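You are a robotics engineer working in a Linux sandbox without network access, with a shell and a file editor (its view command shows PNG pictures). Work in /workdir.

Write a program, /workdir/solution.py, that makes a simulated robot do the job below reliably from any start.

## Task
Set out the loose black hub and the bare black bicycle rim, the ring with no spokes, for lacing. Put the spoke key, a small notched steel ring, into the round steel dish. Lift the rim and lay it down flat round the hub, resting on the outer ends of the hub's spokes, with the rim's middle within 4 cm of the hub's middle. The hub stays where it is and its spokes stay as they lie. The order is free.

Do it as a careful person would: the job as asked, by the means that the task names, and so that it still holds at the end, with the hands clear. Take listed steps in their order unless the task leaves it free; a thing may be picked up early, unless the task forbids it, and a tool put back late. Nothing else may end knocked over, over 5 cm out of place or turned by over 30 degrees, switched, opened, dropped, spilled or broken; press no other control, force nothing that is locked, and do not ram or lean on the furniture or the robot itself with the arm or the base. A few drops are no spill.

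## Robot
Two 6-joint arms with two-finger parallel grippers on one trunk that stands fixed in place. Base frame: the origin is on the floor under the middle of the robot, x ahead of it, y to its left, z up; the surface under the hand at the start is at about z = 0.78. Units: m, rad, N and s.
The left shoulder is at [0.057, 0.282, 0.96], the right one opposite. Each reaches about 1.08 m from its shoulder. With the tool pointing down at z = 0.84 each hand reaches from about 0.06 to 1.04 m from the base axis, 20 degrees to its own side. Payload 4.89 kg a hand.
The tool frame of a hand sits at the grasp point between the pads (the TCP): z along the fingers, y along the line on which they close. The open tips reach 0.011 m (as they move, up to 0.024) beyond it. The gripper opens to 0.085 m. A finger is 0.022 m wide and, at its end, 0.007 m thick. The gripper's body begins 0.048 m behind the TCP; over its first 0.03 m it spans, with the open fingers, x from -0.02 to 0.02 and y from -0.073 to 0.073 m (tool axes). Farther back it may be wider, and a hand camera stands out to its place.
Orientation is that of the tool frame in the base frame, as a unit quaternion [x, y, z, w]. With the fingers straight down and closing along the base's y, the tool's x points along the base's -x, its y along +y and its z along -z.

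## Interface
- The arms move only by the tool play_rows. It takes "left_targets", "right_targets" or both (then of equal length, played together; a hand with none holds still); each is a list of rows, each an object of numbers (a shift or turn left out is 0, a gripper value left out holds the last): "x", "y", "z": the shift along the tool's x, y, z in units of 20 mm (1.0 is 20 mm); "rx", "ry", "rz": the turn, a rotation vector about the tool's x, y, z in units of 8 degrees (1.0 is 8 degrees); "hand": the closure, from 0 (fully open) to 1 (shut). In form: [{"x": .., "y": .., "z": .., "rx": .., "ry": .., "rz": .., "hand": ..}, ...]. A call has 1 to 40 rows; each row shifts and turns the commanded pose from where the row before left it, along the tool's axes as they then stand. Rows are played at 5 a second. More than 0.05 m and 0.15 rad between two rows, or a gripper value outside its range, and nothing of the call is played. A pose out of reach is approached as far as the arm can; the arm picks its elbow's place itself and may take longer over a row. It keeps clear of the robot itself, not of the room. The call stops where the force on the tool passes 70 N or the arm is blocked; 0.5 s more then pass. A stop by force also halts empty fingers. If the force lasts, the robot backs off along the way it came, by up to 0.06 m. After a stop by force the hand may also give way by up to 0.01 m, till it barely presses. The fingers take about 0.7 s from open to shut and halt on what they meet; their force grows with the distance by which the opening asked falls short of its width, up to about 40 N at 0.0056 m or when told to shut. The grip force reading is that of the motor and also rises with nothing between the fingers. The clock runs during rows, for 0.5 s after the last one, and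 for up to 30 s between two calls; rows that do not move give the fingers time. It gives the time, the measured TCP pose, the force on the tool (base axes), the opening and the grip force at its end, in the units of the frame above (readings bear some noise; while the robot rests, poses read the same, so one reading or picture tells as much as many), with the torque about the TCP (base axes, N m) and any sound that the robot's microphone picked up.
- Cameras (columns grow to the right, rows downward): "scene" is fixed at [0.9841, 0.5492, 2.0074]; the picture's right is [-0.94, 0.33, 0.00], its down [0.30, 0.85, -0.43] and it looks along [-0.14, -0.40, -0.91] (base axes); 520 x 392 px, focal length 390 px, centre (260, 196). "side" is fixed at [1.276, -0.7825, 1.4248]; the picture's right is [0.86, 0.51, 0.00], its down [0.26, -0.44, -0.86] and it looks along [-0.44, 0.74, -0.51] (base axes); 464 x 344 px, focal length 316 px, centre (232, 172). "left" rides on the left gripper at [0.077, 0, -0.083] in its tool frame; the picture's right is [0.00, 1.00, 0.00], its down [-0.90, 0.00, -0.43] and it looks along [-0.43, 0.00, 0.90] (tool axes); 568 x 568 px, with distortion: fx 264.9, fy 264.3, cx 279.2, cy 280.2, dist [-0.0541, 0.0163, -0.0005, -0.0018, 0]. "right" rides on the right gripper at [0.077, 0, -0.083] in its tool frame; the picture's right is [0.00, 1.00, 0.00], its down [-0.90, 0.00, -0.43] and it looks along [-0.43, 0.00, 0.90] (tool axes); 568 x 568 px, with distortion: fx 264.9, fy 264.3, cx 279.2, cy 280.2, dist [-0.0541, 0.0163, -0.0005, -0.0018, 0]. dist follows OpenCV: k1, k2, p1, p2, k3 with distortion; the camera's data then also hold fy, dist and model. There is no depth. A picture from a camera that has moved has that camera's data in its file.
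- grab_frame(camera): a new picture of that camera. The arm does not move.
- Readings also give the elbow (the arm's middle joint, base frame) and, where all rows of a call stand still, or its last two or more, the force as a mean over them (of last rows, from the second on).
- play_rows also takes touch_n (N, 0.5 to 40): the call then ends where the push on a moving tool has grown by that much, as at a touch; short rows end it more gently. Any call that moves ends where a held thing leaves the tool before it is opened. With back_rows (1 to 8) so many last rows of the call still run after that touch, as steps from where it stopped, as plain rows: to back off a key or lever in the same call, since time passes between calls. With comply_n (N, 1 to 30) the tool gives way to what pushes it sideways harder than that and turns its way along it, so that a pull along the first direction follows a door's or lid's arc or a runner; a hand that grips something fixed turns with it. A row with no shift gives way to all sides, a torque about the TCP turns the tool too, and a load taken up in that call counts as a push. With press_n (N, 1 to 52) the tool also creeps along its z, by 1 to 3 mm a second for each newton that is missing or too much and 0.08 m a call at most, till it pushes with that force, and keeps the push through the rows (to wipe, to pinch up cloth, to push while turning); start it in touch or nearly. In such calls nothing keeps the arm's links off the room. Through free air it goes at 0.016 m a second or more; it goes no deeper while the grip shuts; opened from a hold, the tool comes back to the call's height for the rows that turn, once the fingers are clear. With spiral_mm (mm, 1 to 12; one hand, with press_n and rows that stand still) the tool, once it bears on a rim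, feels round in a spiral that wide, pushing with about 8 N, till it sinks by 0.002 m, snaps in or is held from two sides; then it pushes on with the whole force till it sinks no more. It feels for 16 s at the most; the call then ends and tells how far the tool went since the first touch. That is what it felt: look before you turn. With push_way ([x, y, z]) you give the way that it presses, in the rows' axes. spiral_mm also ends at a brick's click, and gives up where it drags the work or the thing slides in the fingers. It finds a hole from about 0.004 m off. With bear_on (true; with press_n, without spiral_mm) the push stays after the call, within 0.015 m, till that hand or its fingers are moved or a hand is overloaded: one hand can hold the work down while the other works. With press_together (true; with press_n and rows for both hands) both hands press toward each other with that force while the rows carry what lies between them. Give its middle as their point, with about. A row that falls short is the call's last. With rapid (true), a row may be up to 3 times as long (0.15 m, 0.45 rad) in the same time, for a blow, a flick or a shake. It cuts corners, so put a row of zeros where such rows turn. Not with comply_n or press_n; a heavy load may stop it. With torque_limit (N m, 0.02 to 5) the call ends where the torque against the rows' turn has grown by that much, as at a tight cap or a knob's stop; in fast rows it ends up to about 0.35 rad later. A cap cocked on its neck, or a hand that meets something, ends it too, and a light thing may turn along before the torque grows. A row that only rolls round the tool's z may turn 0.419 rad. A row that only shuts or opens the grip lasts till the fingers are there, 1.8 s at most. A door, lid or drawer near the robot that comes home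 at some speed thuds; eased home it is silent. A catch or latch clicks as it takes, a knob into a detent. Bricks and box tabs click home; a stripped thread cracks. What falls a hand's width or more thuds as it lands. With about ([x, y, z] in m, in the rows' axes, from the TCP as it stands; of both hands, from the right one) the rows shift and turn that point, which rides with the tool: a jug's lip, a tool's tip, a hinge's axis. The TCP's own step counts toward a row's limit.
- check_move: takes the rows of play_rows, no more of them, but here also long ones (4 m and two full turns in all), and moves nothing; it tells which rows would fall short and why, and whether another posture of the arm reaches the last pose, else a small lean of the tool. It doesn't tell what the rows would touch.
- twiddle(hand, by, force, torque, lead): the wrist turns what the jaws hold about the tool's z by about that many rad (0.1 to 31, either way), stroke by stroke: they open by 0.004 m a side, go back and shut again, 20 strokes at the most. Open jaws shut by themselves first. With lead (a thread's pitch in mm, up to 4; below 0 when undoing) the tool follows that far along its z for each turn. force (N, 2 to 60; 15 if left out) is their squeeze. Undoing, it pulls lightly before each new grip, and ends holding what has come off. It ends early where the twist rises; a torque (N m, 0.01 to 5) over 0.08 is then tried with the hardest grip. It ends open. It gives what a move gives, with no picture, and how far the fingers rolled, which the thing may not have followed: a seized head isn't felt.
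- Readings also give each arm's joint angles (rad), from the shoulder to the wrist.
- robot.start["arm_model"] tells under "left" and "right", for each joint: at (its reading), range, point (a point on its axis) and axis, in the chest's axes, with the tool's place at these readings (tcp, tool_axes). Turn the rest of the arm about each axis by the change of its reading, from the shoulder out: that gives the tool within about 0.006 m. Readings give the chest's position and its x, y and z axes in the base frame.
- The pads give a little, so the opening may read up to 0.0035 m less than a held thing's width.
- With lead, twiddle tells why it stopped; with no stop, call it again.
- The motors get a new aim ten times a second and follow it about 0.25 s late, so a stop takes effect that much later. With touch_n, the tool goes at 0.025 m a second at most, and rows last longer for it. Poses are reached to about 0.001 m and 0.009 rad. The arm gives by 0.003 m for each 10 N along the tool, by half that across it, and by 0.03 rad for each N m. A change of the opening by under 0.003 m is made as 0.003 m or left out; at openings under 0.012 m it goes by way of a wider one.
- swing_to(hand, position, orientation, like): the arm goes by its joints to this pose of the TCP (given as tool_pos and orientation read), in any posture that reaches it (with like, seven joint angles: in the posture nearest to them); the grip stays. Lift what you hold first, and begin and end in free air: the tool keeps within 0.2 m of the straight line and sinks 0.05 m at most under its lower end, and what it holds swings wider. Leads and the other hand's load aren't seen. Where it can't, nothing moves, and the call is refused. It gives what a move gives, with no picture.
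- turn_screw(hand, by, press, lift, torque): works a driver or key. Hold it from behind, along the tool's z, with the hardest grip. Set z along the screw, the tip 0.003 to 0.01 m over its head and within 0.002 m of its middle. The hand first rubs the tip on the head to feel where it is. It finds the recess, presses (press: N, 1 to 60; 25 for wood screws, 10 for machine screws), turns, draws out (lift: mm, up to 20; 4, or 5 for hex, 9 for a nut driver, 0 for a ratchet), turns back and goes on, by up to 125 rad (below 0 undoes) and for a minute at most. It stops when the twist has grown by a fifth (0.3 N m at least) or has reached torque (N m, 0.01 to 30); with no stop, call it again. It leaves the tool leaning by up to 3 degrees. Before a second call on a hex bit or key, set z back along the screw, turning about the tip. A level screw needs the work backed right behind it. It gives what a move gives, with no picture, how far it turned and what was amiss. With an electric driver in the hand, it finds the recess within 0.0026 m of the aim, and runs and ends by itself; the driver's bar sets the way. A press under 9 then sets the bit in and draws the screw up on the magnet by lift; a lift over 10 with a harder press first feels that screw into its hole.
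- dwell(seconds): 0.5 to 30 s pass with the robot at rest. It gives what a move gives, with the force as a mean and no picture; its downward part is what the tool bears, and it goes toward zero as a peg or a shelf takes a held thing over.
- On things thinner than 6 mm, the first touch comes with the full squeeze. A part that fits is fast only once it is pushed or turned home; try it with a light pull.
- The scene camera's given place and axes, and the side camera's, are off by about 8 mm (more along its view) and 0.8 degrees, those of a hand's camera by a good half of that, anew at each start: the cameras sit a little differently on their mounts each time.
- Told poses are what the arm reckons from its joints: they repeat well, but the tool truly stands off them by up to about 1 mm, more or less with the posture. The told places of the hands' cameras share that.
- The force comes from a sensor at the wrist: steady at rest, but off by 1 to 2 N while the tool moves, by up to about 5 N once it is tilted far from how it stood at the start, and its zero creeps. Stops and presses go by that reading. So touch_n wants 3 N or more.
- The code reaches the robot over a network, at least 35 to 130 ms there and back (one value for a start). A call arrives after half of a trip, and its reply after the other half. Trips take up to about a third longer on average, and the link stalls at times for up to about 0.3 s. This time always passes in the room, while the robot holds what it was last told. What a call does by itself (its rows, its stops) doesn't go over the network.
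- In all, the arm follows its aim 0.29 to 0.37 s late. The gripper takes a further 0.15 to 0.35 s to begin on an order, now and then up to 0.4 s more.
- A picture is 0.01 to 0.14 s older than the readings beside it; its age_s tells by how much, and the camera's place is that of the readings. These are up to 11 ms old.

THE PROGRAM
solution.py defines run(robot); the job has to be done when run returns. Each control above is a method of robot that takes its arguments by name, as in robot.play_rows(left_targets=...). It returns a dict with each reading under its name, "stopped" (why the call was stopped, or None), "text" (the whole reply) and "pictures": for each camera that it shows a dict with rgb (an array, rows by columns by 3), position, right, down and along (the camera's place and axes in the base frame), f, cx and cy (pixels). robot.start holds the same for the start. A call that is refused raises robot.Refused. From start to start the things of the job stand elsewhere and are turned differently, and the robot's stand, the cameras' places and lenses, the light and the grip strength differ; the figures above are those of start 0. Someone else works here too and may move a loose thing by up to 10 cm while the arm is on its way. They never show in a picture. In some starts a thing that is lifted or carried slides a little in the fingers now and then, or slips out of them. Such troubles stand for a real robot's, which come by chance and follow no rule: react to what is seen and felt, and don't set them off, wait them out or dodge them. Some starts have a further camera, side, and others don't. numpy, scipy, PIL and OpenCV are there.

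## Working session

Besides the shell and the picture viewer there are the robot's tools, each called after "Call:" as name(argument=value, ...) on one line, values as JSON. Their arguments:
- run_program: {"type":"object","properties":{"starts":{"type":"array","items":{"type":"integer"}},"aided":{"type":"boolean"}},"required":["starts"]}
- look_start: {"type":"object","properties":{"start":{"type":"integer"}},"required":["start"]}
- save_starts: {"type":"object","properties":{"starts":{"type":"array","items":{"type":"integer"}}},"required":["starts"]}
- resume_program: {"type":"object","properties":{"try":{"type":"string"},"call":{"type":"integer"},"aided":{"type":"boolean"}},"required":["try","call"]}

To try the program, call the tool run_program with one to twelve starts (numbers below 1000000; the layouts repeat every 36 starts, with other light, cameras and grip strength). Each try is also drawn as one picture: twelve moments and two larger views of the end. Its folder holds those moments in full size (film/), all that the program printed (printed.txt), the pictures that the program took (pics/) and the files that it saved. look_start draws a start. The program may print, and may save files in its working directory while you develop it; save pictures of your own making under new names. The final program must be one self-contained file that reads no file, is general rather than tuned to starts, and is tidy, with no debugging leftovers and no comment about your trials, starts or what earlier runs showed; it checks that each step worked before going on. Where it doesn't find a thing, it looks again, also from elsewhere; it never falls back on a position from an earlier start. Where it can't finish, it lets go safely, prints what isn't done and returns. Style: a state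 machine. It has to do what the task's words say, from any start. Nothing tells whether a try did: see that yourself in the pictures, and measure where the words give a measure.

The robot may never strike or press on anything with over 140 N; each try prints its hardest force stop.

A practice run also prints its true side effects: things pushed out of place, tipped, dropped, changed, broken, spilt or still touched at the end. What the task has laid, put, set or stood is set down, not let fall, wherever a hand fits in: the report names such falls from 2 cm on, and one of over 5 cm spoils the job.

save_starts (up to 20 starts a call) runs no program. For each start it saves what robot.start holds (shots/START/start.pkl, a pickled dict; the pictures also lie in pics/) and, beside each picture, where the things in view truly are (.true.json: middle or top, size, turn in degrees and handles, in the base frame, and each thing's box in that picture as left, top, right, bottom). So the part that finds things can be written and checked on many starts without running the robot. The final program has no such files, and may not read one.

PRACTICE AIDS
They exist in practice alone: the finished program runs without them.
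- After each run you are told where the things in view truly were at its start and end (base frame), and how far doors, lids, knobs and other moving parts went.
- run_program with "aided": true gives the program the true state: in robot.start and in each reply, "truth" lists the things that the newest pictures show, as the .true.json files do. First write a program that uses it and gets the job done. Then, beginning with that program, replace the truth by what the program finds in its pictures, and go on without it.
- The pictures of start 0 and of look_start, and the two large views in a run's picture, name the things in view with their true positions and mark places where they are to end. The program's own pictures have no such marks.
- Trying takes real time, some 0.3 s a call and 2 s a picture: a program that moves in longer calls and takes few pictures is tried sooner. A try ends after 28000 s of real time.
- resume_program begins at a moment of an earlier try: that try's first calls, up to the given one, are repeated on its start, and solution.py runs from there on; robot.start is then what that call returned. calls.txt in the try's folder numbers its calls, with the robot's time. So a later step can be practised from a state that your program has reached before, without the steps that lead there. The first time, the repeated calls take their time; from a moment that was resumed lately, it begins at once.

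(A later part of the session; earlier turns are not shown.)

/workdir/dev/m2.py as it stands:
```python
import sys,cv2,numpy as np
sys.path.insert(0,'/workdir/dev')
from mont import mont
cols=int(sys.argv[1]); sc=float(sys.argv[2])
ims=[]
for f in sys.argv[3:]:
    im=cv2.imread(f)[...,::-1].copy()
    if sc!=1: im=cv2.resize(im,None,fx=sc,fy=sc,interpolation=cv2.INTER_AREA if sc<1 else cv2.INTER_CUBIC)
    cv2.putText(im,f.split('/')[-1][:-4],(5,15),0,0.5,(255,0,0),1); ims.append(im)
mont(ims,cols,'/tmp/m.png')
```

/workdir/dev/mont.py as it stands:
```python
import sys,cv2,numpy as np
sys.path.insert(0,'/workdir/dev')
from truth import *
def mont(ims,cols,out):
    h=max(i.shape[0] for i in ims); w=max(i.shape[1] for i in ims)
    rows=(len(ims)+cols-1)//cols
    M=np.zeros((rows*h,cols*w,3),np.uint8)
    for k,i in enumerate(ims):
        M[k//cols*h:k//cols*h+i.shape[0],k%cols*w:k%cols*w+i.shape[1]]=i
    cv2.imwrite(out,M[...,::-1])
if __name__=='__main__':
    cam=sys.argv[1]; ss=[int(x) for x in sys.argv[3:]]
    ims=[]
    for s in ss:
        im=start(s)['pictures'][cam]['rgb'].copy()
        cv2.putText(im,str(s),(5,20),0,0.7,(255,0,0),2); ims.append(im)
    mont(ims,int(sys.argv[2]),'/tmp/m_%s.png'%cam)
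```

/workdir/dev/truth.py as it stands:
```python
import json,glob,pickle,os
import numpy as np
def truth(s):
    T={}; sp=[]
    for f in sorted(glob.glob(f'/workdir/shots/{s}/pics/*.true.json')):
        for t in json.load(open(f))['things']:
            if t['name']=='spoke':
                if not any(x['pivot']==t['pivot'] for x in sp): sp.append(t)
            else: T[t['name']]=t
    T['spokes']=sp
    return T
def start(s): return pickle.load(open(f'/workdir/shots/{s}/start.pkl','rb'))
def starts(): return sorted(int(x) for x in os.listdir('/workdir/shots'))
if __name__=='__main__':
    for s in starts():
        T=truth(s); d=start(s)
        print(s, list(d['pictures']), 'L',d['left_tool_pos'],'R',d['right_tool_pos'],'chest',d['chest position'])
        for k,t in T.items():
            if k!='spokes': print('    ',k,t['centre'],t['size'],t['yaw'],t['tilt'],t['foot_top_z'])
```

View /tmp/m.png

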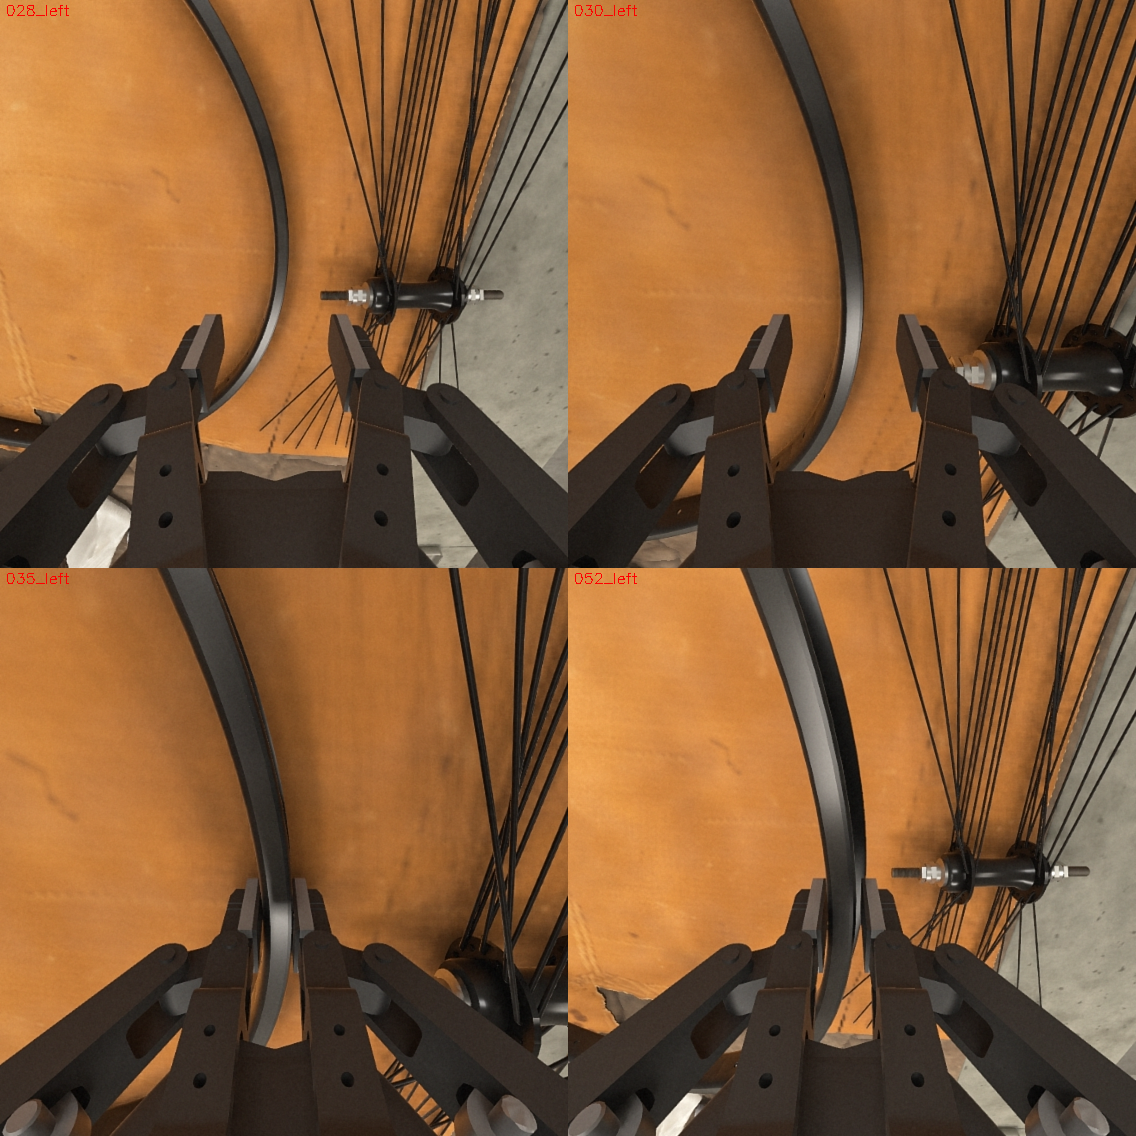

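```bash
cd /workdir; cat > dev/ik.py <<'E'
import sys; sys.path.insert(0,'/workdir/dev')
from truth import *
import numpy as np
from scipy.spatial.transform import Rotation as Rot
np.set_printoptions(precision=3, suppress=True, linewidth=160)
J=[0,1,3,4,5,6]
def rod(a,t):
    K=np.array([[0,-a[2],a[1]],[a[2],0,-a[0]],[-a[1],a[0],0]]); return np.eye(3)+np.sin(t)*K+(1-np.cos(t))*K@K
class Kin:
    def __init__(s,st,h):
        m=st['arm_model'][h]; c=np.array(st['chest position'])
        s.q0=np.array(m['at'])[J]; s.P=np.array(m['point'])[J]+c; A=np.array(m['axis'])[J]; s.A=A/np.linalg.norm(A,axis=1)[:,None]
        s.tcp=np.array(m['tcp'])+c; s.R=np.array(m['tool_axes']).T; s.rng=np.array(m['range'])[J]
    def fk(s,q):
        R=np.eye(3); t=np.zeros(3); P=[];A=[]
        for i in range(6):
            P.append(R@s.P[i]+t); A.append(R@s.A[i])
            Q=rod(s.A[i],q[i]-s.q0[i]); t=t+R@(s.P[i]-Q@s.P[i]); R=R@Q
        return R@s.tcp+t,R@s.R,np.array(P),np.array(A)
    def ik(s,p,R,q=None,it=60):
        q=s.q0.copy() if q is None else q.copy()
        for k in range(it):
            t,Q,P,A=s.fk(q); e=np.r_[p-t,0.3*Rot.from_matrix(R@Q.T).as_rotvec()]
            if np.linalg.norm(e)<2e-4: return q
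            Jm=np.vstack([np.cross(A,t-P).T,0.3*A.T])
            d=Jm.T@np.linalg.solve(Jm@Jm.T+1e-4*np.eye(6),e); d*=min(1,0.4/np.abs(d).max()); q+=d
            q[2]=max(q[2],0.03)
        return None
def gpose(c,th,lean,cam,pitch=0,z=0.812):
    rad=np.array([-np.cos(th),np.sin(th),0]); tan=np.array([np.sin(th),np.cos(th),0])
    x=cam*tan; zz=np.array([0,0,-1.]); R=np.c_[x,np.cross(zz,x),zz]
    R=rod(np.cross(zz,tan),lean)@R
    R=rod(np.cross(zz,-rad),pitch)@R
    return np.r_[c,z]+0.28*rad,R
if __name__=='__main__':
    st=start(0)
    for c in [(1.096,0.296),(1.096,0.196),(1.046,0.296),(0.996,0.246)]:
        print('centre',c)
        for h,sg,ths in(('left',1,range(50,111,10)),('right',-1,range(0,101,10))):
            K=Kin(st,h)
            for pitch in ([0] if h=='left' else [0,10]):
              for th in ths:
                o=[]
                for lean in [-45,-30,0,15,30,45,55]:
                    p,R=gpose(np.array(c),sg*np.radians(th),sg*np.radians(lean),-sg,np.radians(pitch))
                    q=K.ik(p,R)
                    o.append('   -      ' if q is None else '%.2f/%5.2f'%(q[2],q[5]))
                print(h,pitch,'%3d'%th,' | '.join(o))
E
python3 dev/ik.py
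```

```text
centre (1.096, 0.296)
left 0  50    -       |    -       | 0.78/ 0.44 | 1.07/ 0.46 | 1.25/ 0.45 | 1.35/ 0.40 | 1.36/ 0.34
left 0  60    -       |    -       | 0.42/ 0.24 | 0.87/ 0.25 | 1.11/ 0.24 | 1.24/ 0.22 | 1.27/ 0.18
left 0  70    -       |    -       |    -       | 0.57/ 0.06 | 0.91/ 0.06 | 1.07/ 0.05 | 1.11/ 0.04
left 0  80    -       |    -       |    -       |    -       | 0.60/-0.11 | 0.83/-0.10 | 0.89/-0.08
left 0  90    -       |    -       |    -       |    -       |    -       | 0.44/-0.24 | 0.54/-0.20
left 0 100    -       |    -       |    -       |    -       |    -       |    -       |    -      
left 0 110    -       |    -       |    -       |    -       |    -       |    -       |    -      
right 0   0    -       |    -       |    -       |    -       |    -       |    -       |    -      
right 0  10    -       |    -       |    -       |    -       |    -       |    -       |    -      
right 0  20    -       |    -       |    -       |    -       |    -       |    -       |    -      
right 0  30    -       |    -       |    -       |    -       |    -       |    -       |    -      
right 0  40    -       |    -       |    -       |    -       |    -       |    -       |    -      
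right 0  50    -       |    -       |    -       |    -       |    -       |    -       |    -      
right 0  60    -       |    -       |    -       |    -       |    -       |    -       |    -      
right 0  70    -       |    -       |    -       |    -       |    -       |    -       |    -      
right 0  80    -       |    -       |    -       |    -       |    -       |    -       |    -      
right 0  90    -       |    -       |    -       |    -       |    -       |    -       |    -      
right 0 100    -       |    -       |    -       |    -       |    -       |    -       |    -      
right 10   0 0.17/ 2.17 |    -       |    -       |    -       |    -       |    -       |    -      
right 10  10 0.34/ 1.90 |    -       |    -       |    -       |    -       |    -       |    -      
right 10  20 0.22/ 1.59 | 0.08/ 1.65 |    -       |    -       |    -       |    -       |    -      
right 10  30    -       |    -       |    -       |    -       |    -       |    -       |    -      
right 10  40    -       |    -       |    -       |    -       |    -       |    -       |    -      
right 10  50    -       |    -       |    -       |    -       |    -       |    -       |    -      
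right 10  60    -       |    -       |    -       |    -       |    -       | 0.14/ 0.90 |    -      
right 10  70    -       |    -       |    -       |    -       |    -       |    -       |    -      
right 10  80    -       |    -       |    -       |    -       |    -       |    -       |    -      
right 10  90    -       |    -       |    -       |    -       |    -       |    -       |    -      
right 10 100    -       |    -       |    -       |    -       |    -       |    -       |    -      
centre (1.096, 0.196)
left 0  50    -       |    -       | 0.81/ 0.55 | 1.07/ 0.58 | 1.24/ 0.57 | 1.32/ 0.52 | 1.33/ 0.45
left 0  60    -       |    -       | 0.50/ 0.35 | 0.90/ 0.37 | 1.12/ 0.36 | 1.24/ 0.32 | 1.26/ 0.27
left 0  70    -       |    -       |    -       | 0.63/ 0.17 | 0.94/ 0.16 | 1.09/ 0.14 | 1.13/ 0.12
left 0  80    -       |    -       |    -       |    -       | 0.67/-0.01 | 0.88/-0.01 | 0.94/-0.01
left 0  90    -       |    -       |    -       |    -       |    -       | 0.55/-0.16 | 0.64/-0.13
left 0 100    -       |    -       |    -       |    -       |    -       |    -       |    -      
left 0 110    -       |    -       |    -       |    -       |    -       |    -       |    -      
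right 0   0 0.66/ 2.08 | 0.44/ 2.06 |    -       |    -       |    -       |    -       |    -      
right 0  10 0.64/ 1.77 | 0.49/ 1.80 |    -       |    -       |    -       |    -       |    -      
right 0  20 0.45/ 1.44 | 0.38/ 1.53 |    -       |    -       |    -       |    -       |    -      
right 0  30    -       |    -       |    -       |    -       |    -       |    -       |    -      
right 0  40    -       |    -       |    -       | 0.20/ 1.27 | 0.35/ 1.31 | 0.39/ 1.33 | 0.38/ 1.32
right 0  50    -       |    -       |    -       | 0.14/ 1.04 | 0.46/ 1.05 | 0.57/ 1.02 | 0.57/ 0.96
right 0  60    -       |    -       |    -       |    -       | 0.42/ 0.80 | 0.59/ 0.75 | 0.60/ 0.67
right 0  70    -       |    -       |    -       |    -       | 0.14/ 0.58 | 0.49/ 0.52 | 0.52/ 0.45
right 0  80    -       |    -       |    -       |    -       |    -       | 0.13/ 0.33 | 0.28/ 0.28
right 0  90    -       |    -       |    -       |    -       |    -       |    -       |    -      
right 0 100    -       |    -       |    -       |    -       |    -       |    -       |    -      
right 10   0 0.79/ 2.06 | 0.68/ 2.05 |    -       |    -       |    -       |    -       |    -      
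right 10  10 0.81/ 1.77 | 0.75/ 1.80 | 0.33/ 1.91 |    -       |    -       |    -       |    -      
right 10  20 0.71/ 1.44 | 0.71/ 1.53 | 0.56/ 1.67 | 0.36/ 1.75 |    -       |    -       |    -      
right 10  30 0.40/ 1.11 | 0.54/ 1.26 | 0.62/ 1.44 | 0.59/ 1.51 | 0.50/ 1.57 | 0.34/ 1.65 | 0.08/ 1.72
right 10  40    -       |    -       | 0.58/ 1.20 | 0.66/ 1.27 | 0.68/ 1.31 | 0.64/ 1.33 | 0.58/ 1.33
right 10  50    -       |    -       | 0.38/ 0.98 | 0.62/ 1.03 | 0.72/ 1.06 | 0.74/ 1.04 | 0.69/ 1.00
right 10  60    -       |    -       |    -       | 0.45/ 0.81 | 0.67/ 0.83 | 0.74/ 0.80 | 0.71/ 0.75
right 10  70    -       |    -       |    -       |    -       | 0.48/ 0.62 | 0.63/ 0.59 | 0.63/ 0.55
right 10  80    -       |    -       |    -       |    -       |    -       | 0.38/ 0.42 | 0.42/ 0.39
right 10  90    -       |    -       |    -       |    -       |    -       |    -       |    -      
right 10 100    -       |    -       |    -       |    -       |    -       |    -       |    -      
centre (1.046, 0.296)
left 0  50    -       |    -       | 1.06/ 0.42 | 1.29/ 0.44 | 1.45/ 0.43 | 1.54/ 0.39 | 1.55/ 0.34
left 0  60    -       |    -       | 0.82/ 0.23 | 1.13/ 0.24 | 1.33/ 0.23 | 1.44/ 0.20 | 1.46/ 0.17
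left 0  70    -       |    -       | 0.45/ 0.04 | 0.91/ 0.05 | 1.16/ 0.05 | 1.29/ 0.04 | 1.33/ 0.03
left 0  80    -       |    -       |    -       | 0.58/-0.13 | 0.93/-0.13 | 1.10/-0.11 | 1.14/-0.09
left 0  90    -       |    -       |    -       |    -       | 0.60/-0.29 | 0.83/-0.25 | 0.89/-0.21
left 0 100    -       |    -       |    -       |    -       |    -       | 0.41/-0.40 | 0.51/-0.34
left 0 110    -       |    -       |    -       |    -       |    -       |    -       |    -      
right 0   0 0.50/ 2.24 |    -       |    -       |    -       |    -       |    -       |    -      
right 0  10 0.56/ 1.94 | 0.32/ 1.94 |    -       |    -       |    -       |    -       |    -      
right 0  20 0.45/ 1.62 | 0.28/ 1.67 |    -       |    -       |    -       |    -       |    -      
right 0  30    -       |    -       |    -       |    -       |    -       |    -       |    -      
right 0  40    -       |    -       |    -       |    -       |    -       |    -       |    -      
right 0  50    -       |    -       |    -       |    -       | 0.23/ 1.19 | 0.35/ 1.18 | 0.35/ 1.14
right 0  60    -       |    -       |    -       |    -       | 0.29/ 0.93 | 0.47/ 0.89 | 0.47/ 0.82
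right 0  70    -       |    -       |    -       |    -       |    -       | 0.42/ 0.64 | 0.45/ 0.56
right 0  80    -       |    -       |    -       |    -       |    -       | 0.13/ 0.43 | 0.25/ 0.37
right 0  90    -       |    -       |    -       |    -       |    -       |    -       |    -      
right 0 100    -       |    -       |    -       |    -       |    -       |    -       |    -      
right 10   0 0.64/ 2.20 | 0.47/ 2.18 |    -       |    -       |    -       |    -       |    -      
right 10  10 0.73/ 1.93 | 0.63/ 1.94 |    -       |    -       |    -       |    -       |    -      
right 10  20 0.69/ 1.62 | 0.65/ 1.68 | 0.30/ 1.80 |    -       |    -       |    -       |    -      
right 10  30 0.48/ 1.29 | 0.54/ 1.41 | 0.48/ 1.56 | 0.34/ 1.63 |    -       |    -       |    -      
right 10  40    -       | 0.14/ 1.14 | 0.50/ 1.33 | 0.52/ 1.39 | 0.48/ 1.45 | 0.38/ 1.50 | 0.24/ 1.53
right 10  50    -       |    -       | 0.36/ 1.10 | 0.54/ 1.16 | 0.61/ 1.19 | 0.60/ 1.19 | 0.54/ 1.16
right 10  60    -       |    -       |    -       | 0.42/ 0.93 | 0.61/ 0.95 | 0.65/ 0.92 | 0.61/ 0.87
right 10  70    -       |    -       |    -       |    -       | 0.47/ 0.73 | 0.60/ 0.70 | 0.58/ 0.65
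right 10  80    -       |    -       |    -       |    -       |    -       | 0.40/ 0.51 | 0.42/ 0.48
right 10  90    -       |    -       |    -       |    -       |    -       |    -       |    -      
right 10 100    -       |    -       |    -       |    -       |    -       |    -       |    -      
centre (0.996, 0.246)
left 0  50    -       | 0.71/ 0.35 | 1.30/ 0.47 | 1.49/ 0.49 | 1.63/ 0.49 | 1.70/ 0.45 | 1.71/ 0.39
left 0  60    -       |    -       | 1.11/ 0.27 | 1.36/ 0.28 | 1.53/ 0.28 | 1.62/ 0.25 | 1.64/ 0.21
left 0  70    -       |    -       | 0.87/ 0.08 | 1.18/ 0.09 | 1.39/ 0.09 | 1.50/ 0.08 | 1.53/ 0.06
left 0  80    -       |    -       | 0.53/-0.09 | 0.96/-0.09 | 1.20/-0.09 | 1.34/-0.08 | 1.38/-0.07
left 0  90    -       |    -       |    -       | 0.64/-0.26 | 0.97/-0.26 | 1.13/-0.22 | 1.18/-0.19
left 0 100    -       |    -       |    -       |    -       | 0.64/-0.41 | 0.87/-0.37 | 0.92/-0.31
left 0 110    -       |    -       |    -       |    -       |    -       | 0.46/-0.51 | 0.55/-0.44
right 0   0 0.98/ 2.21 | 0.84/ 2.17 |    -       |    -       |    -       |    -       |    -      
right 0  10 1.01/ 1.90 | 0.90/ 1.91 | 0.42/ 2.00 |    -       |    -       |    -       |    -      
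right 0  20 0.94/ 1.57 | 0.88/ 1.64 | 0.63/ 1.77 | 0.40/ 1.85 |    -       |    -       |    -      
right 0  30 0.76/ 1.25 | 0.77/ 1.37 | 0.71/ 1.54 | 0.65/ 1.62 | 0.55/ 1.70 | 0.41/ 1.80 | 0.26/ 1.90
right 0  40 0.35/ 0.98 | 0.54/ 1.13 | 0.72/ 1.31 | 0.76/ 1.38 | 0.77/ 1.43 | 0.76/ 1.48 | 0.74/ 1.52
right 0  50    -       |    -       | 0.64/ 1.08 | 0.78/ 1.14 | 0.87/ 1.16 | 0.91/ 1.16 | 0.91/ 1.12
right 0  60    -       |    -       | 0.44/ 0.86 | 0.72/ 0.90 | 0.88/ 0.91 | 0.96/ 0.86 | 0.96/ 0.79
right 0  70    -       |    -       |    -       | 0.57/ 0.68 | 0.82/ 0.67 | 0.94/ 0.61 | 0.95/ 0.54
right 0  80    -       |    -       |    -       | 0.20/ 0.47 | 0.67/ 0.45 | 0.84/ 0.40 | 0.86/ 0.34
right 0  90    -       |    -       |    -       |    -       | 0.36/ 0.26 | 0.64/ 0.22 | 0.70/ 0.19
right 0 100    -       |    -       |    -       |    -       |    -       | 0.22/ 0.06 | 0.37/ 0.05
right 10   0 1.07/ 2.18 | 0.97/ 2.16 | 0.41/ 2.24 |    -       |    -       |    -       |    -      
right 10  10 1.12/ 1.90 | 1.05/ 1.91 | 0.73/ 2.01 | 0.40/ 2.10 |    -       |    -       |    -      
right 10  20 1.09/ 1.57 | 1.06/ 1.64 | 0.89/ 1.78 | 0.74/ 1.86 | 0.51/ 1.97 |    -       |    -      
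right 10  30 0.95/ 1.23 | 0.99/ 1.37 | 0.97/ 1.54 | 0.91/ 1.62 | 0.82/ 1.70 | 0.69/ 1.81 | 0.57/ 1.92
right 10  40 0.68/ 0.93 | 0.83/ 1.10 | 0.97/ 1.30 | 0.99/ 1.37 | 0.98/ 1.43 | 0.93/ 1.48 | 0.88/ 1.52
right 10  50    -       | 0.51/ 0.85 | 0.90/ 1.07 | 1.00/ 1.13 | 1.04/ 1.17 | 1.04/ 1.17 | 1.00/ 1.14
right 10  60    -       |    -       | 0.75/ 0.84 | 0.93/ 0.90 | 1.04/ 0.92 | 1.07/ 0.90 | 1.04/ 0.85
right 10  70    -       |    -       | 0.45/ 0.62 | 0.78/ 0.68 | 0.96/ 0.70 | 1.03/ 0.67 | 1.02/ 0.63
right 10  80    -       |    -       |    -       | 0.51/ 0.47 | 0.80/ 0.49 | 0.92/ 0.48 | 0.93/ 0.45
right 10  90    -       |    -       |    -       |    -       | 0.50/ 0.31 | 0.72/ 0.32 | 0.76/ 0.31
right 10 100    -       |    -       |    -       |    -       |    -       | 0.32/ 0.16 | 0.43/ 0.18
```

```bash
cd /workdir; cat > dev/ik2.py <<'E'
from ik import *
st=start(0)
K=Kin(st,'right')
for c in [(1.096,0.296),(1.096,0.246),(1.046,0.246)]:
    print(c)
    for pitch in [0,8,15,20,25]:
        for lean in (30,45):
            o=[]
            for th in range(30,91,10):
                p,R=gpose(np.array(c),-np.radians(th),-np.radians(lean),1,np.radians(pitch))
                q=K.ik(p,R); o.append(' -  ' if q is None else '%.2f'%q[2])
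            print(pitch,lean,' '.join(o))
p,R=gpose(np.array(c),-np.radians(55),-np.radians(45),1,np.radians(15)); print(p,R, K.ik(p,R))
K=Kin(st,'left')
p,R=gpose(np.array(c),np.radians(80),np.radians(45),-1,0); print(p,R, K.ik(p,R))
E
cd dev; python3 ik2.py
```

```text
(1.096, 0.296)
0 30  -    -    -    -    -    -    -  
0 45  -    -    -    -    -    -    -  
8 30  -    -    -    -    -    -    -  
8 45  -    -    -    -    -    -    -  
15 30  -   0.12 0.35 0.28  -    -    -  
15 45  -    -   0.28 0.34 0.12  -    -  
20 30  -   0.40 0.50 0.45 0.07  -    -  
20 45  -   0.08 0.42 0.44 0.30  -    -  
25 30 0.23 0.54 0.61 0.56 0.30  -    -  
25 45  -   0.32 0.51 0.52 0.39  -    -  
(1.096, 0.246)
0 30  -    -    -    -    -    -    -  
0 45  -    -   0.21 0.30 0.10  -    -  
8 30  -   0.32 0.44 0.39  -    -    -  
8 45  -   0.23 0.47 0.50 0.38  -    -  
15 30 0.31 0.57 0.63 0.58 0.36  -    -  
15 45  -   0.47 0.61 0.62 0.51 0.06  -  
20 30 0.50 0.68 0.73 0.67 0.47  -    -  
20 45 0.18 0.57 0.68 0.68 0.57 0.24  -  
25 30 0.62 0.77 0.81 0.75 0.56  -    -  
25 45 0.37 0.64 0.74 0.74 0.62 0.32  -  
(1.046, 0.246)
0 30  -   0.46 0.60 0.60 0.49 0.07  -  
0 45  -   0.47 0.66 0.71 0.66 0.50  -  
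8 30 0.49 0.70 0.78 0.77 0.65 0.38  -  
8 45 0.28 0.66 0.79 0.82 0.76 0.61 0.21
15 30 0.69 0.85 0.91 0.88 0.76 0.51  -  
15 45 0.52 0.78 0.88 0.90 0.83 0.67 0.32
20 30 0.79 0.93 0.98 0.95 0.82 0.58  -  
20 45 0.62 0.84 0.94 0.95 0.88 0.71 0.36
25 30 0.88 1.00 1.04 1.00 0.88 0.64  -  
25 45 0.71 0.90 0.98 0.99 0.91 0.75 0.40
[0.885 0.017 0.812] [[-0.474  0.554  0.684]
 [ 0.555  0.791 -0.256]
 [-0.683  0.259 -0.683]] [0.484 1.195 0.901 2.715 2.147 1.015]
[0.997 0.522 0.812] [[-0.696 -0.174  0.696]
 [-0.123  0.985  0.123]
 [-0.707  0.    -0.707]] [-0.268  1.103  1.125  3.011  1.505 -0.066]
```

```bash
cd /workdir; cat > dev/base2.py <<'E'
import numpy as np, cv2, pickle
from scipy.spatial.transform import Rotation as Rot
np.set_printoptions(precision=4, suppress=True, linewidth=160)
def down(yaw):
    return Rot.from_euler('z', yaw).as_matrix() @ np.diag([-1., 1., -1.])
def rod(a, t): return Rot.from_rotvec(np.array(a) * t).as_matrix()
def clos(w): return float(np.clip(1 - w / 0.085, 0, 1))
def gpose(c,th,lean,cam,pitch=0,z=0.812):
    rad=np.array([-np.cos(th),np.sin(th),0]); tan=np.array([np.sin(th),np.cos(th),0])
    x=cam*tan; zz=np.array([0,0,-1.]); R=np.c_[x,np.cross(zz,x),zz]
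    R=rod(np.cross(zz,tan),lean)@R
    R=rod(np.cross(zz,-rad),pitch)@R
    return np.r_[c[:2],z]+0.28*rad,R
class B:
    def __init__(s, robot):
        s.r = robot; s.last = robot.start
        s.cmd = {h: s.pose(h) for h in ('left', 'right')}
    def pose(s, h):
        return np.array(s.last[h + '_tool_pos']), Rot.from_quat(s.last[h + '_orientation']).as_matrix()
    def rows(s, p0, R0, p1, R1, n, hand=None):
        rv = Rot.from_matrix(R0.T @ R1).as_rotvec() / n
        out = []; R = R0.copy()
        for i in range(n):
            d = R.T @ (p1 - p0) / n / 0.02; a = np.degrees(rv) / 8
            row = dict(x=d[0], y=d[1], z=d[2], rx=a[0], ry=a[1], rz=a[2])
            if hand is not None: row['hand'] = hand
            out.append({k: float(v) for k, v in row.items()}); R = R @ Rot.from_rotvec(rv).as_matrix()
        return out
    def go(s, T, step=0.04, hand=None, still=0, **kw):
        n = 1; T = {h: (np.array(p, float), s.cmd[h][1] if R is None else R) for h, (p, R) in T.items()}
        for h, (p, R) in T.items():
            p0, R0 = s.cmd[h]
            n = int(max(n, np.ceil(np.linalg.norm(p - p0) / step), np.ceil(Rot.from_matrix(R0.T @ R).magnitude() / 0.13)))
        n = min(n, 40 - still)
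        s.last = s.r.play_rows(**{h + '_targets': s.rows(*s.cmd[h], *T[h], n, hand) + [{}] * still for h in T}, **kw)
        for h in T: s.cmd[h] = s.pose(h) if s.last['stopped'] else T[h]
        if s.last['stopped']: print('STOP', s.last['stopped'])
    def shift(s, hs, d, **kw): s.go({h: (s.cmd[h][0] + d, None) for h in hs}, **kw)
    def grip(s, hs, c):
        s.last = s.r.play_rows(**{h + '_targets': [{'hand': c}, {}, {}] for h in hs}); return s.last
    def show(s, tag='', hs=('left', 'right')):
        l = s.last; print(tag, 't', l['time_s'])
        for h in hs:
            p, R = s.pose(h)
            print('  ', h[0], p, 'err', (p - s.cmd[h][0]).round(4), 'F', l[h + '_ft_force'], 'T', l[h + '_torque'], 'o', l[h + '_opening'], 'g', l[h + '_grasp_force'], 'q', l[h + '_joint angles'][3], l[h + '_joint angles'][6])
    def rim(s, cam='scene'):
        t = thing(s.r.grab_frame(camera=cam), 'bicycle rim')
        if t: print('      rim', t['centre'], 'yaw', t['yaw'], 'tilt', t['tilt'], t['foot_top_z'])
def thing(rep, name):
    for t in rep.get('truth', []):
        if t['name'] == name: return t
E
cat dev/base2.py > solution.py; cat >> solution.py <<'E'
def run(robot):
    b = B(robot); H = ('left', 'right'); r = np.radians
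    rim = np.array(thing(robot.start, 'bicycle rim')['centre']); hub = np.array(thing(robot.start, 'spoked rear hub')['centre'])
    G = {'left': gpose(rim, r(88), r(45), 1, 0, 0.813), 'right': gpose(rim, r(-55), r(-38), -1, r(20), 0.817)}
    b.go({'left': ([0.6, 0.45, 1.0], down(r(-90))), 'right': ([0.6, -0.15, 1.0], down(r(-90)))}, hand=clos(0.045)); b.show('a')
    b.go({'left': ([0.7, 0.55, 1.0], rod([0,1,0], -0.5) @ down(r(-165))), 'right': ([0.7, -0.1, 1.0], rod([0,1,0], -0.5) @ down(r(-170)))}); b.show('b')
    b.go({h: (G[h][0] + [0, 0, 0.07], G[h][1]) for h in H}); b.show('over')
    for h in H: robot.grab_frame(camera=h)
    b.go(G, step=0.006, touch_n=6); b.show('down')
    for h in H + ('side',): robot.grab_frame(camera=h)
    b.grip(H, 1.0); b.show('shut'); b.rim()
    for i in range(4):
        b.shift(H, np.array([0, 0, 0.02]), step=0.005, still=3); b.show('lift'); b.rim()
    for h in H + ('side',): robot.grab_frame(camera=h)
    b.last = robot.dwell(seconds=10); b.show('dwell'); b.rim()
    d = hub - rim; d[2] = 0
    for i in range(2):
        b.shift(H, d / 2, step=0.015, still=3); b.show('carry'); b.rim()
    for h in H + ('side',): robot.grab_frame(camera=h)
    b.shift(H, np.array([0, 0, -0.06]), step=0.01, still=3); b.show('lower'); b.rim()
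    for i in range(5):
        b.shift(H, np.array([0, 0, -0.004]), step=0.002, still=3); b.show('lower'); b.rim()
    b.grip(H, clos(0.04)); b.show('open'); b.rim()
    b.shift(H, np.array([0, 0, 0.15]), step=0.02); b.show('up'); b.rim()
    for h in H + ('side',): robot.grab_frame(camera=h)
E
cat > dev/chk.py <<'E'
from ik import *
st=start(13); r=np.radians
def down(yaw): return Rot.from_euler('z', yaw).as_matrix() @ np.diag([-1., 1., -1.])
rim=np.array([1.096,0.296])
G = {'left': gpose(rim, r(88), r(45), 1, 0, 0.813), 'right': gpose(rim, r(-55), r(-38), -1, r(20), 0.817)}
for h in G:
    K=Kin(st,h)
    for y in (-90,90):
        print(h,y,K.ik(np.array([0.6,0.45 if h=='left' else -0.15,1.0]),down(r(y))))
    q=K.q0.copy(); q[5]=2.8 if h=='left' else -2.2
    for d in np.linspace(0,1,3):
        q=K.ik(G[h][0]+d*np.array([-0.409,0.044,0]),G[h][1],q); print(h,q)
    print(G[h][1])
E
cd dev; python3 chk.py
```

```text
left -90 [-0.306  0.135  1.798  1.933  1.571 -1.876]
left 90 [-0.306  0.135  1.798  1.933  1.571  1.265]
left [-0.329  1.365  0.549  2.678  1.365  2.931]
left [-0.459  0.914  1.54   3.193  1.276  2.833]
left [-0.689  0.669  2.147  3.487  1.126  2.645]
[[ 0.707  0.035  0.707]
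 [ 0.025 -0.999  0.025]
 [ 0.707  0.    -0.707]]
right -90 [0.24  0.28  1.619 1.899 1.571 1.811]
right 90 [ 0.24   0.28   1.619  1.899  1.571 -1.331]
right [ 0.475  1.362  0.492  2.472  2.003 -2.074]
right [ 0.632  0.969  1.316  2.834  2.09  -1.927]
right [ 0.861  0.768  1.715  2.901  2.197 -1.686]
[[ 0.525 -0.539  0.659]
 [-0.624 -0.77  -0.132]
 [ 0.579 -0.342 -0.74 ]]
```

```bash
cd /workdir; sed -i 's/down(r(-90))/down(r(90))/g; s/down(r(-165))/down(r(165))/; s/down(r(-170))/down(r(150))/' solution.py; grep -n "down(r" solution.py
```

```text
56:    b.go({'left': ([0.6, 0.45, 1.0], down(r(90))), 'right': ([0.6, -0.15, 1.0], down(r(90)))}, hand=clos(0.045)); b.show('a')
57:    b.go({'left': ([0.7, 0.55, 1.0], rod([0,1,0], -0.5) @ down(r(165))), 'right': ([0.7, -0.1, 1.0], rod([0,1,0], -0.5) @ down(r(150)))}); b.show('b')
```

Call:
run_program(starts=[13], aided=true)

```text
start 13: the program ran to its end; ended at 65 s after 50 calls; force stops 0; side effects: none; picture: runs/004_start13/film.png
truly, at the start (base frame, m): spoke key middle [0.376, 0.138, 0.784], turned 34.0 degrees; steel parts dish middle [0.422, -0.195, 0.801], turned -123.0 degrees; bicycle rim middle [1.096, 0.296, 0.799], turned -87.0 degrees; spoked rear hub middle [0.687, 0.34, 0.812], turned -90.0 degrees; spoke middle [0.596, 0.472, 0.805], turned to 61.4 degrees (shut -132.0, open 132.0); spoke middle [0.611, 0.488, 0.798], turned to 17.8 degrees (shut -132.0, open 132.0); spoke middle [0.672, 0.479, 0.809], turned to 80.2 degrees (shut -132.0, open 132.0); spoke middle [0.631, 0.491, 0.791], turned to -25.9 degrees (shut -132.0, open 132.0); spoke middle [0.669, 0.492, 0.804], turned to 38.1 degrees (shut -132.0, open 132.0); spoke middle [0.651, 0.482, 0.788], turned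 to -68.9 degrees (shut -132.0, open 132.0); spoke middle [0.666, 0.496, 0.796], turned to -5.2 degrees (shut -132.0, open 132.0); spoke middle [0.661, 0.474, 0.787], turned to -89.2 degrees (shut -132.0, open 132.0); spoke middle [0.664, 0.488, 0.79], turned to -48.1 degrees (shut -132.0, open 132.0); spoke middle [0.703, 0.483, 0.808], turned to 69.9 degrees (shut -132.0, open 132.0); spoke middle [0.707, 0.494, 0.802], turned to 27.3 degrees (shut -132.0, open 132.0); spoke middle [0.71, 0.495, 0.794], turned to -16.0 degrees (shut -132.0, open 132.0)
truly, at the end (base frame, m): spoke key middle [0.376, 0.138, 0.784], turned 34.0 degrees; steel parts dish middle [0.422, -0.195, 0.801], turned -123.0 degrees; bicycle rim middle [0.688, 0.342, 0.802], turned -87.0 degrees; spoked rear hub middle [0.687, 0.34, 0.813], turned -90.0 degrees; spoke middle [0.669, 0.492, 0.804], turned to 38.3 degrees (shut -132.0, open 132.0); spoke middle [0.619, 0.199, 0.805], turned to -61.0 degrees (shut -132.0, open 132.0); spoke middle [0.707, 0.494, 0.803], turned to 27.5 degrees (shut -132.0, open 132.0); spoke middle [0.609, 0.217, 0.808], turned to -102.5 degrees (shut -132.0, open 132.0); spoke middle [0.666, 0.495, 0.797], turned to -5.0 degrees (shut -132.0, open 132.0); spoke middle [0.703, 0.483, 0.808], turned to 70.1 degrees (shut -132.0, open 132.0); spoke middle [0.672, 0.479, 0.809], turned to 80.5 degrees (shut -132.0, open 132.0); spoke middle [0.629, 0.188, 0.799], turned to -17.9 degrees (shut -132.0, open 132.0); spoke middle [0.71, 0.495, 0.795], turned to -15.8 degrees (shut -132.0, open 132.0); spoke middle [0.664, 0.488, 0.79], turned to -47.9 degrees (shut -132.0, open 132.0); spoke middle [0.631, 0.491, 0.791], turned to -25.7 degrees (shut -132.0, open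 132.0); spoke middle [0.611, 0.488, 0.799], turned to 18.0 degrees (shut -132.0, open 132.0)
truly, parts that move: spoke turns from -132 (shut) to 132 (open) degrees: 61.4 at the start, 61.4 to 61.4 on the way, 61.4 at the end; spoke turns from -132 (shut) to 132 (open) degrees: 17.8 at the start, 17.8 to 18 on the way, 18 at the end; spoke turns from -132 (shut) to 132 (open) degrees: 80.2 at the start, 80.2 to 80.2 on the way, 80.2 at the end; spoke turns from -132 (shut) to 132 (open) degrees: -25.9 at the start, -25.9 to -25.7 on the way, -25.7 at the end; spoke turns from -132 (shut) to 132 (open) degrees: 38.1 at the start, 38.1 to 38.1 on the way, 38.1 at the end; spoke turns from -132 (shut) to 132 (open) degrees: -68.9 at the start, -68.9 to -68.9 on the way, -68.9 at the end; spoke turns from -132 (shut) to 132 (open) degrees: -5.2 at the start, -5.2 to -5.2 on the way, -5.2 at the end; spoke turns from -132 (shut) to 132 (open) degrees: -89.2 at the start, -89.2 to -89.2 on the way, -89.2 at the end
0.0002] F [-1.6, -1.1, -3.0] T [-0.17, -0.22, -0.37] o 0.0131 g 31.2 q 1.714 -1.676
      rim [0.687, 0.342, 0.814] yaw -87.0 tilt 3 [0.78, 0.847]
lower t 51.8
   l [0.6773 0.6217 0.8282] err [ 0.0001  0.0019 -0.0008] F [1.3, 3.9, -0.2] T [-0.33, 0.08, 0.19] o 0.0141 g 30.5 q 2.147 2.648
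   r [0.5265 0.11   0.8326] err [ 0.0001 -0.0006 -0.0004] F [-1.5, -3.7, -2.7] T [-0.02, -0.17, -0.28] o 0.0131 g 30.5 q 1.714 -1.676
      rim [0.688, 0.342, 0.811] yaw -87.0 tilt 2 [0.781, 0.84]
lower t 53.9
   l [0.6773 0.6217 0.8236] err [ 0.0001  0.0019 -0.0014] F [1.3, 3.7, -0.9] T [-0.41, 0.2, 0.08] o 0.0141 g 31.2 q 2.145 2.648
   r [0.5267 0.1099 0.8296] err [ 0.0003 -0.0007  0.0006] F [-1.5, -3.9, -1.0] T [-0.07, -0.32, -0.15] o 0.0131 g 30.4 q 1.716 -1.679
      rim [0.688, 0.342, 0.808] yaw -87.0 tilt 2 [0.782, 0.833]
lower t 56.0
   l [0.6772 0.6211 0.8201] err [-0.      0.0013 -0.0009] F [0.8, 3.2, -0.9] T [-0.39, 0.17, 0.1] o 0.0141 g 30.9 q 2.145 2.648
   r [0.5259 0.1097 0.8258] err [-0.0005 -0.0009  0.0008] F [-0.7, -2.6, -0.7] T [-0.02, -0.3, -0.11] o 0.0131 g 30.5 q 1.719 -1.681
      rim [0.688, 0.342, 0.805] yaw -87.0 tilt 1 [0.785, 0.825]
lower t 58.0
   l [0.6774 0.6218 0.8176] err [0.0002 0.002  0.0006] F [1.0, 2.7, 2.4] T [-0.34, 0.08, 0.19] o 0.0141 g 30.7 q 2.145 2.649
   r [0.5261 0.1098 0.8215] err [-0.0003 -0.0008  0.0005] F [-1.6, -1.8, -1.2] T [0.01, -0.31, -0.02] o 0.0131 g 30.5 q 1.721 -1.686
      rim [0.688, 0.342, 0.803] yaw -87.0 tilt 0 [0.787, 0.819]
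lower t 60.1
   l [0.6773 0.6217 0.8166] err [0.0001 0.0019 0.0036] F [1.0, 2.7, 9.3] T [-0.27, 0.02, 0.15] o 0.0141 g 30.7 q 2.145 2.648
   r [0.526  0.1097 0.8191] err [-0.0004 -0.0009  0.0021] F [-1.6, -1.8, 3.2] T [-0.02, -0.35, 0.09] o 0.0131 g 30.3 q 1.721 -1.688
      rim [0.688, 0.342, 0.802] yaw -87.0 tilt 1 [0.783, 0.822]
open t 62.4
   l [0.6772 0.6218 0.8168] err [-0.      0.002   0.0038] F [0.0, -0.4, 2.0] T [0.05, 0.23, 0.08] o 0.0403 g 0.1 q 2.147 2.646
   r [0.5259 0.1098 0.8192] err [-0.0005 -0.0008  0.0022] F [-0.5, 1.1, -0.1] T [-0.11, -0.06, -0.08] o 0.0408 g 0.1 q 1.721 -1.688
      rim [0.688, 0.342, 0.802] yaw -87.0 tilt 1 [0.783, 0.821]
up t 64.9
   l [0.6766 0.621  0.9635] err [-0.0006  0.0012  0.0005] F [0.1, -0.2, 1.6] T [0.01, 0.18, 0.07] o 0.0403 g 0.1 q 2.107 2.644
   r [0.5259 0.1103 0.9669] err [-0.0005 -0.0003 -0.0001] F [-0.4, 0.7, -0.5] T [-0.05, -0.08, -0.04] o 0.0408 g 0.0 q 1.653 -1.686
      rim [0.688, 0.342, 0.802] yaw -87.0 tilt 1 [0.783, 0.821]
```

```bash
cd /workdir; head -46 runs/004_start13/printed.txt | cut -c1-170; cd runs/004_start13; ls pics film | grep png | tr '\n' ' '
```

```text
a t 3.3
   l [0.6001 0.4501 0.9995] err [ 0.0001  0.0001 -0.0005] F [-0.2, -0.2, 0.3] T [0.05, -0.01, -0.02] o 0.0451 g 0.0 q 1.796 1.267
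   r [ 0.6    -0.1505  0.9999] err [ 0.     -0.0005 -0.0001] F [-0.4, 0.1, 0.7] T [0.0, -0.07, 0.0] o 0.0451 g 0.1 q 1.621 -1.333
b t 6.3
   l [0.7002 0.5513 0.9998] err [ 0.0002  0.0013 -0.0002] F [-0.1, -0.3, 1.4] T [0.03, 0.08, 0.04] o 0.0451 g 0.1 q 1.887 2.438
   r [ 0.7003 -0.0999  1.0001] err [0.0003 0.0001 0.0001] F [-0.5, 0.5, -0.3] T [-0.04, -0.1, -0.02] o 0.0451 g 0.2 q 1.663 -2.327
over t 10.1
   l [1.0865 0.5768 0.8836] err [0.0003 0.001  0.0006] F [-0.2, -0.3, 1.7] T [0.02, 0.16, 0.08] o 0.0451 g 0.0 q 0.546 2.929
   r [0.9357 0.0664 0.8873] err [ 0.0003 -0.0002  0.0003] F [-0.6, 0.8, -0.4] T [-0.09, -0.1, -0.05] o 0.0451 g 0.0 q 0.478 -2.072
down t 14.7
   l [1.0862 0.5772 0.8136] err [-0.      0.0014  0.0006] F [0.0, -0.1, 2.2] T [0.0, 0.23, 0.06] o 0.0451 g 0.2 q 0.541 2.929
   r [0.9351 0.0667 0.8173] err [-0.0003  0.0001  0.0003] F [-0.5, 0.9, 0.1] T [-0.07, -0.05, -0.06] o 0.0451 g 0.1 q 0.494 -2.072
shut t 17.0
   l [1.0862 0.5774 0.8136] err [-0.      0.0016  0.0006] F [-0.5, 0.9, 5.1] T [-0.14, 0.21, 0.01] o 0.0141 g 30.3 q 0.539 2.93
   r [0.9352 0.066  0.8166] err [-0.0002 -0.0006 -0.0004] F [-0.1, -0.3, -0.2] T [-0.07, -0.26, -0.06] o 0.0128 g 30.9 q 0.496 -2.07
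      rim [1.097, 0.298, 0.799] yaw -87.0 tilt 0 [0.784, 0.814]
lift t 19.5
   l [1.0863 0.5775 0.8307] err [ 0.0001  0.0017 -0.0023] F [0.4, 3.1, -1.5] T [-0.26, 0.44, -0.06] o 0.0141 g 31.1 q 0.541 2.929
   r [0.9355 0.0661 0.8357] err [ 0.0001 -0.0005 -0.0013] F [-1.0, -3.1, -4.6] T [0.26, 0.17, -0.19] o 0.0128 g 30.8 q 0.49 -2.059
      rim [1.096, 0.298, 0.813] yaw -87.0 tilt 3 [0.781, 0.846]
lift t 21.9
   l [1.0867 0.5772 0.8504] err [ 0.0005  0.0014 -0.0026] F [-0.4, 2.6, -1.9] T [-0.28, 0.4, -0.08] o 0.0141 g 30.7 q 0.539 2.929
   r [0.9352 0.0663 0.8564] err [-0.0002 -0.0003 -0.0006] F [-0.7, -2.0, -4.4] T [0.3, 0.29, -0.4] o 0.0131 g 30.7 q 0.485 -2.053
      rim [1.096, 0.298, 0.832] yaw -87.0 tilt 4 [0.791, 0.872]
lift t 24.4
   l [1.086  0.5775 0.8702] err [-0.0002  0.0017 -0.0028] F [-0.3, 3.6, -2.2] T [-0.22, 0.33, -0.04] o 0.0141 g 30.8 q 0.543 2.929
   r [0.9353 0.0662 0.8765] err [-0.0001 -0.0004 -0.0005] F [-0.5, -3.1, -4.3] T [0.35, 0.32, -0.39] o 0.0131 g 30.6 q 0.476 -2.053
      rim [1.096, 0.298, 0.851] yaw -87.0 tilt 4 [0.809, 0.894]
lift t 26.9
   l [1.0862 0.5774 0.8905] err [-0.      0.0016 -0.0025] F [0.1, 2.9, -1.8] T [-0.2, 0.45, 0.01] o 0.0141 g 30.5 q 0.538 2.929
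   r [0.9359 0.0662 0.8968] err [ 0.0005 -0.0004 -0.0002] F [-0.6, -2.6, -4.5] T [0.35, 0.31, -0.37] o 0.0131 g 30.7 q 0.459 -2.053
      rim [1.096, 0.298, 0.871] yaw -87.0 tilt 5 [0.827, 0.915]
dwell t 38.0
   l [1.0861 0.5774 0.8906] err [-0.0001  0.0016 -0.0024] F [0.2, 3.2, -2.3] T [-0.19, 0.41, 0.02] o 0.0136 g 31.2 q 0.538 2.93
   r [0.9359 0.0661 0.8968] err [ 0.0005 -0.0005 -0.0002] F [-0.7, -2.5, -4.2] T [0.37, 0.33, -0.48] o 0.0131 g 30.6 q 0.456 -2.049
      rim [1.096, 0.298, 0.87] yaw -87.0 tilt 5 [0.821, 0.919]
carry t 42.3
   l [0.8816 0.5996 0.8911] err [-0.0001  0.0018 -0.0019] F [-0.2, 3.0, -2.3] T [-0.15, 0.39, 0.06] o 0.0136 g 30.8 q 1.536 2.829
   r [0.7317 0.0878 0.8963] err [ 0.0008 -0.0008 -0.0007] F [-0.4, -2.7, -4.0] T [0.4, 0.33, -0.63] o 0.0131 g 30.9 q 1.297 -1.897
      rim [0.891, 0.32, 0.868] yaw -87.0 tilt 7 [0.808, 0.928]
carry t 46.5
   l [0.6769 0.6213 0.892 ] err [-0.0003  0.0015 -0.001 ] F [-0.4, 2.8, -2.2] T [-0.17, 0.47, -0.06] o 0.0136 g 30.3 q 2.14 2.637
   r [0.527  0.1096 0.8969] err [ 0.0006 -0.001  -0.0001] F [0.5, -2.1, -4.4] T [0.32, 0.32, -0.69] o 0.0131 g 30.6 q 1.693 -1.655
      rim [0.686, 0.342, 0.866] yaw -87.0 tilt 8 [0.798, 0.934]
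lower t 49.8
   l [0.6769 0.6216 0.8319] err [-0.0003  0.0018 -0.0011] F [0.1, 2.4, 0.4] T [-0.34, 0.09, 0.18] o 0.0141 g 30.8 q 2.149 2.649
00_0s.png 01_15s.png 02_20s.png 03_22s.png 04_27s.png 05_38s.png 06_47s.png 07_52s.png 08_56s.png 09_58s.png 10_63s.png 11_65s.png 000_left.png 000_right.png 000_scene.png 000_side.png 005_left.png 006_right.png 009_left.png 010_right.png 011_side.png 013_scene.png 015_scene.png 017_scene.png 019_scene.png 021_scene.png 022_left.png 023_right.png 024_side.png 027_scene.png 029_scene.png 031_scene.png 032_left.png 033_right.png 034_side.png 036_scene.png 038_scene.png 040_scene.png 042_scene.png 044_scene.png 046_scene.png 048_scene.png 050_scene.png 051_left.png 052_right.png 053_side.png 
```

```bash
cd /workdir/runs/004_start13/pics; python3 /workdir/dev/m2.py 3 0.9 009_left.png 010_right.png 024_side.png 032_left.png 033_right.png 034_side.png
```

```text
(no output)
```

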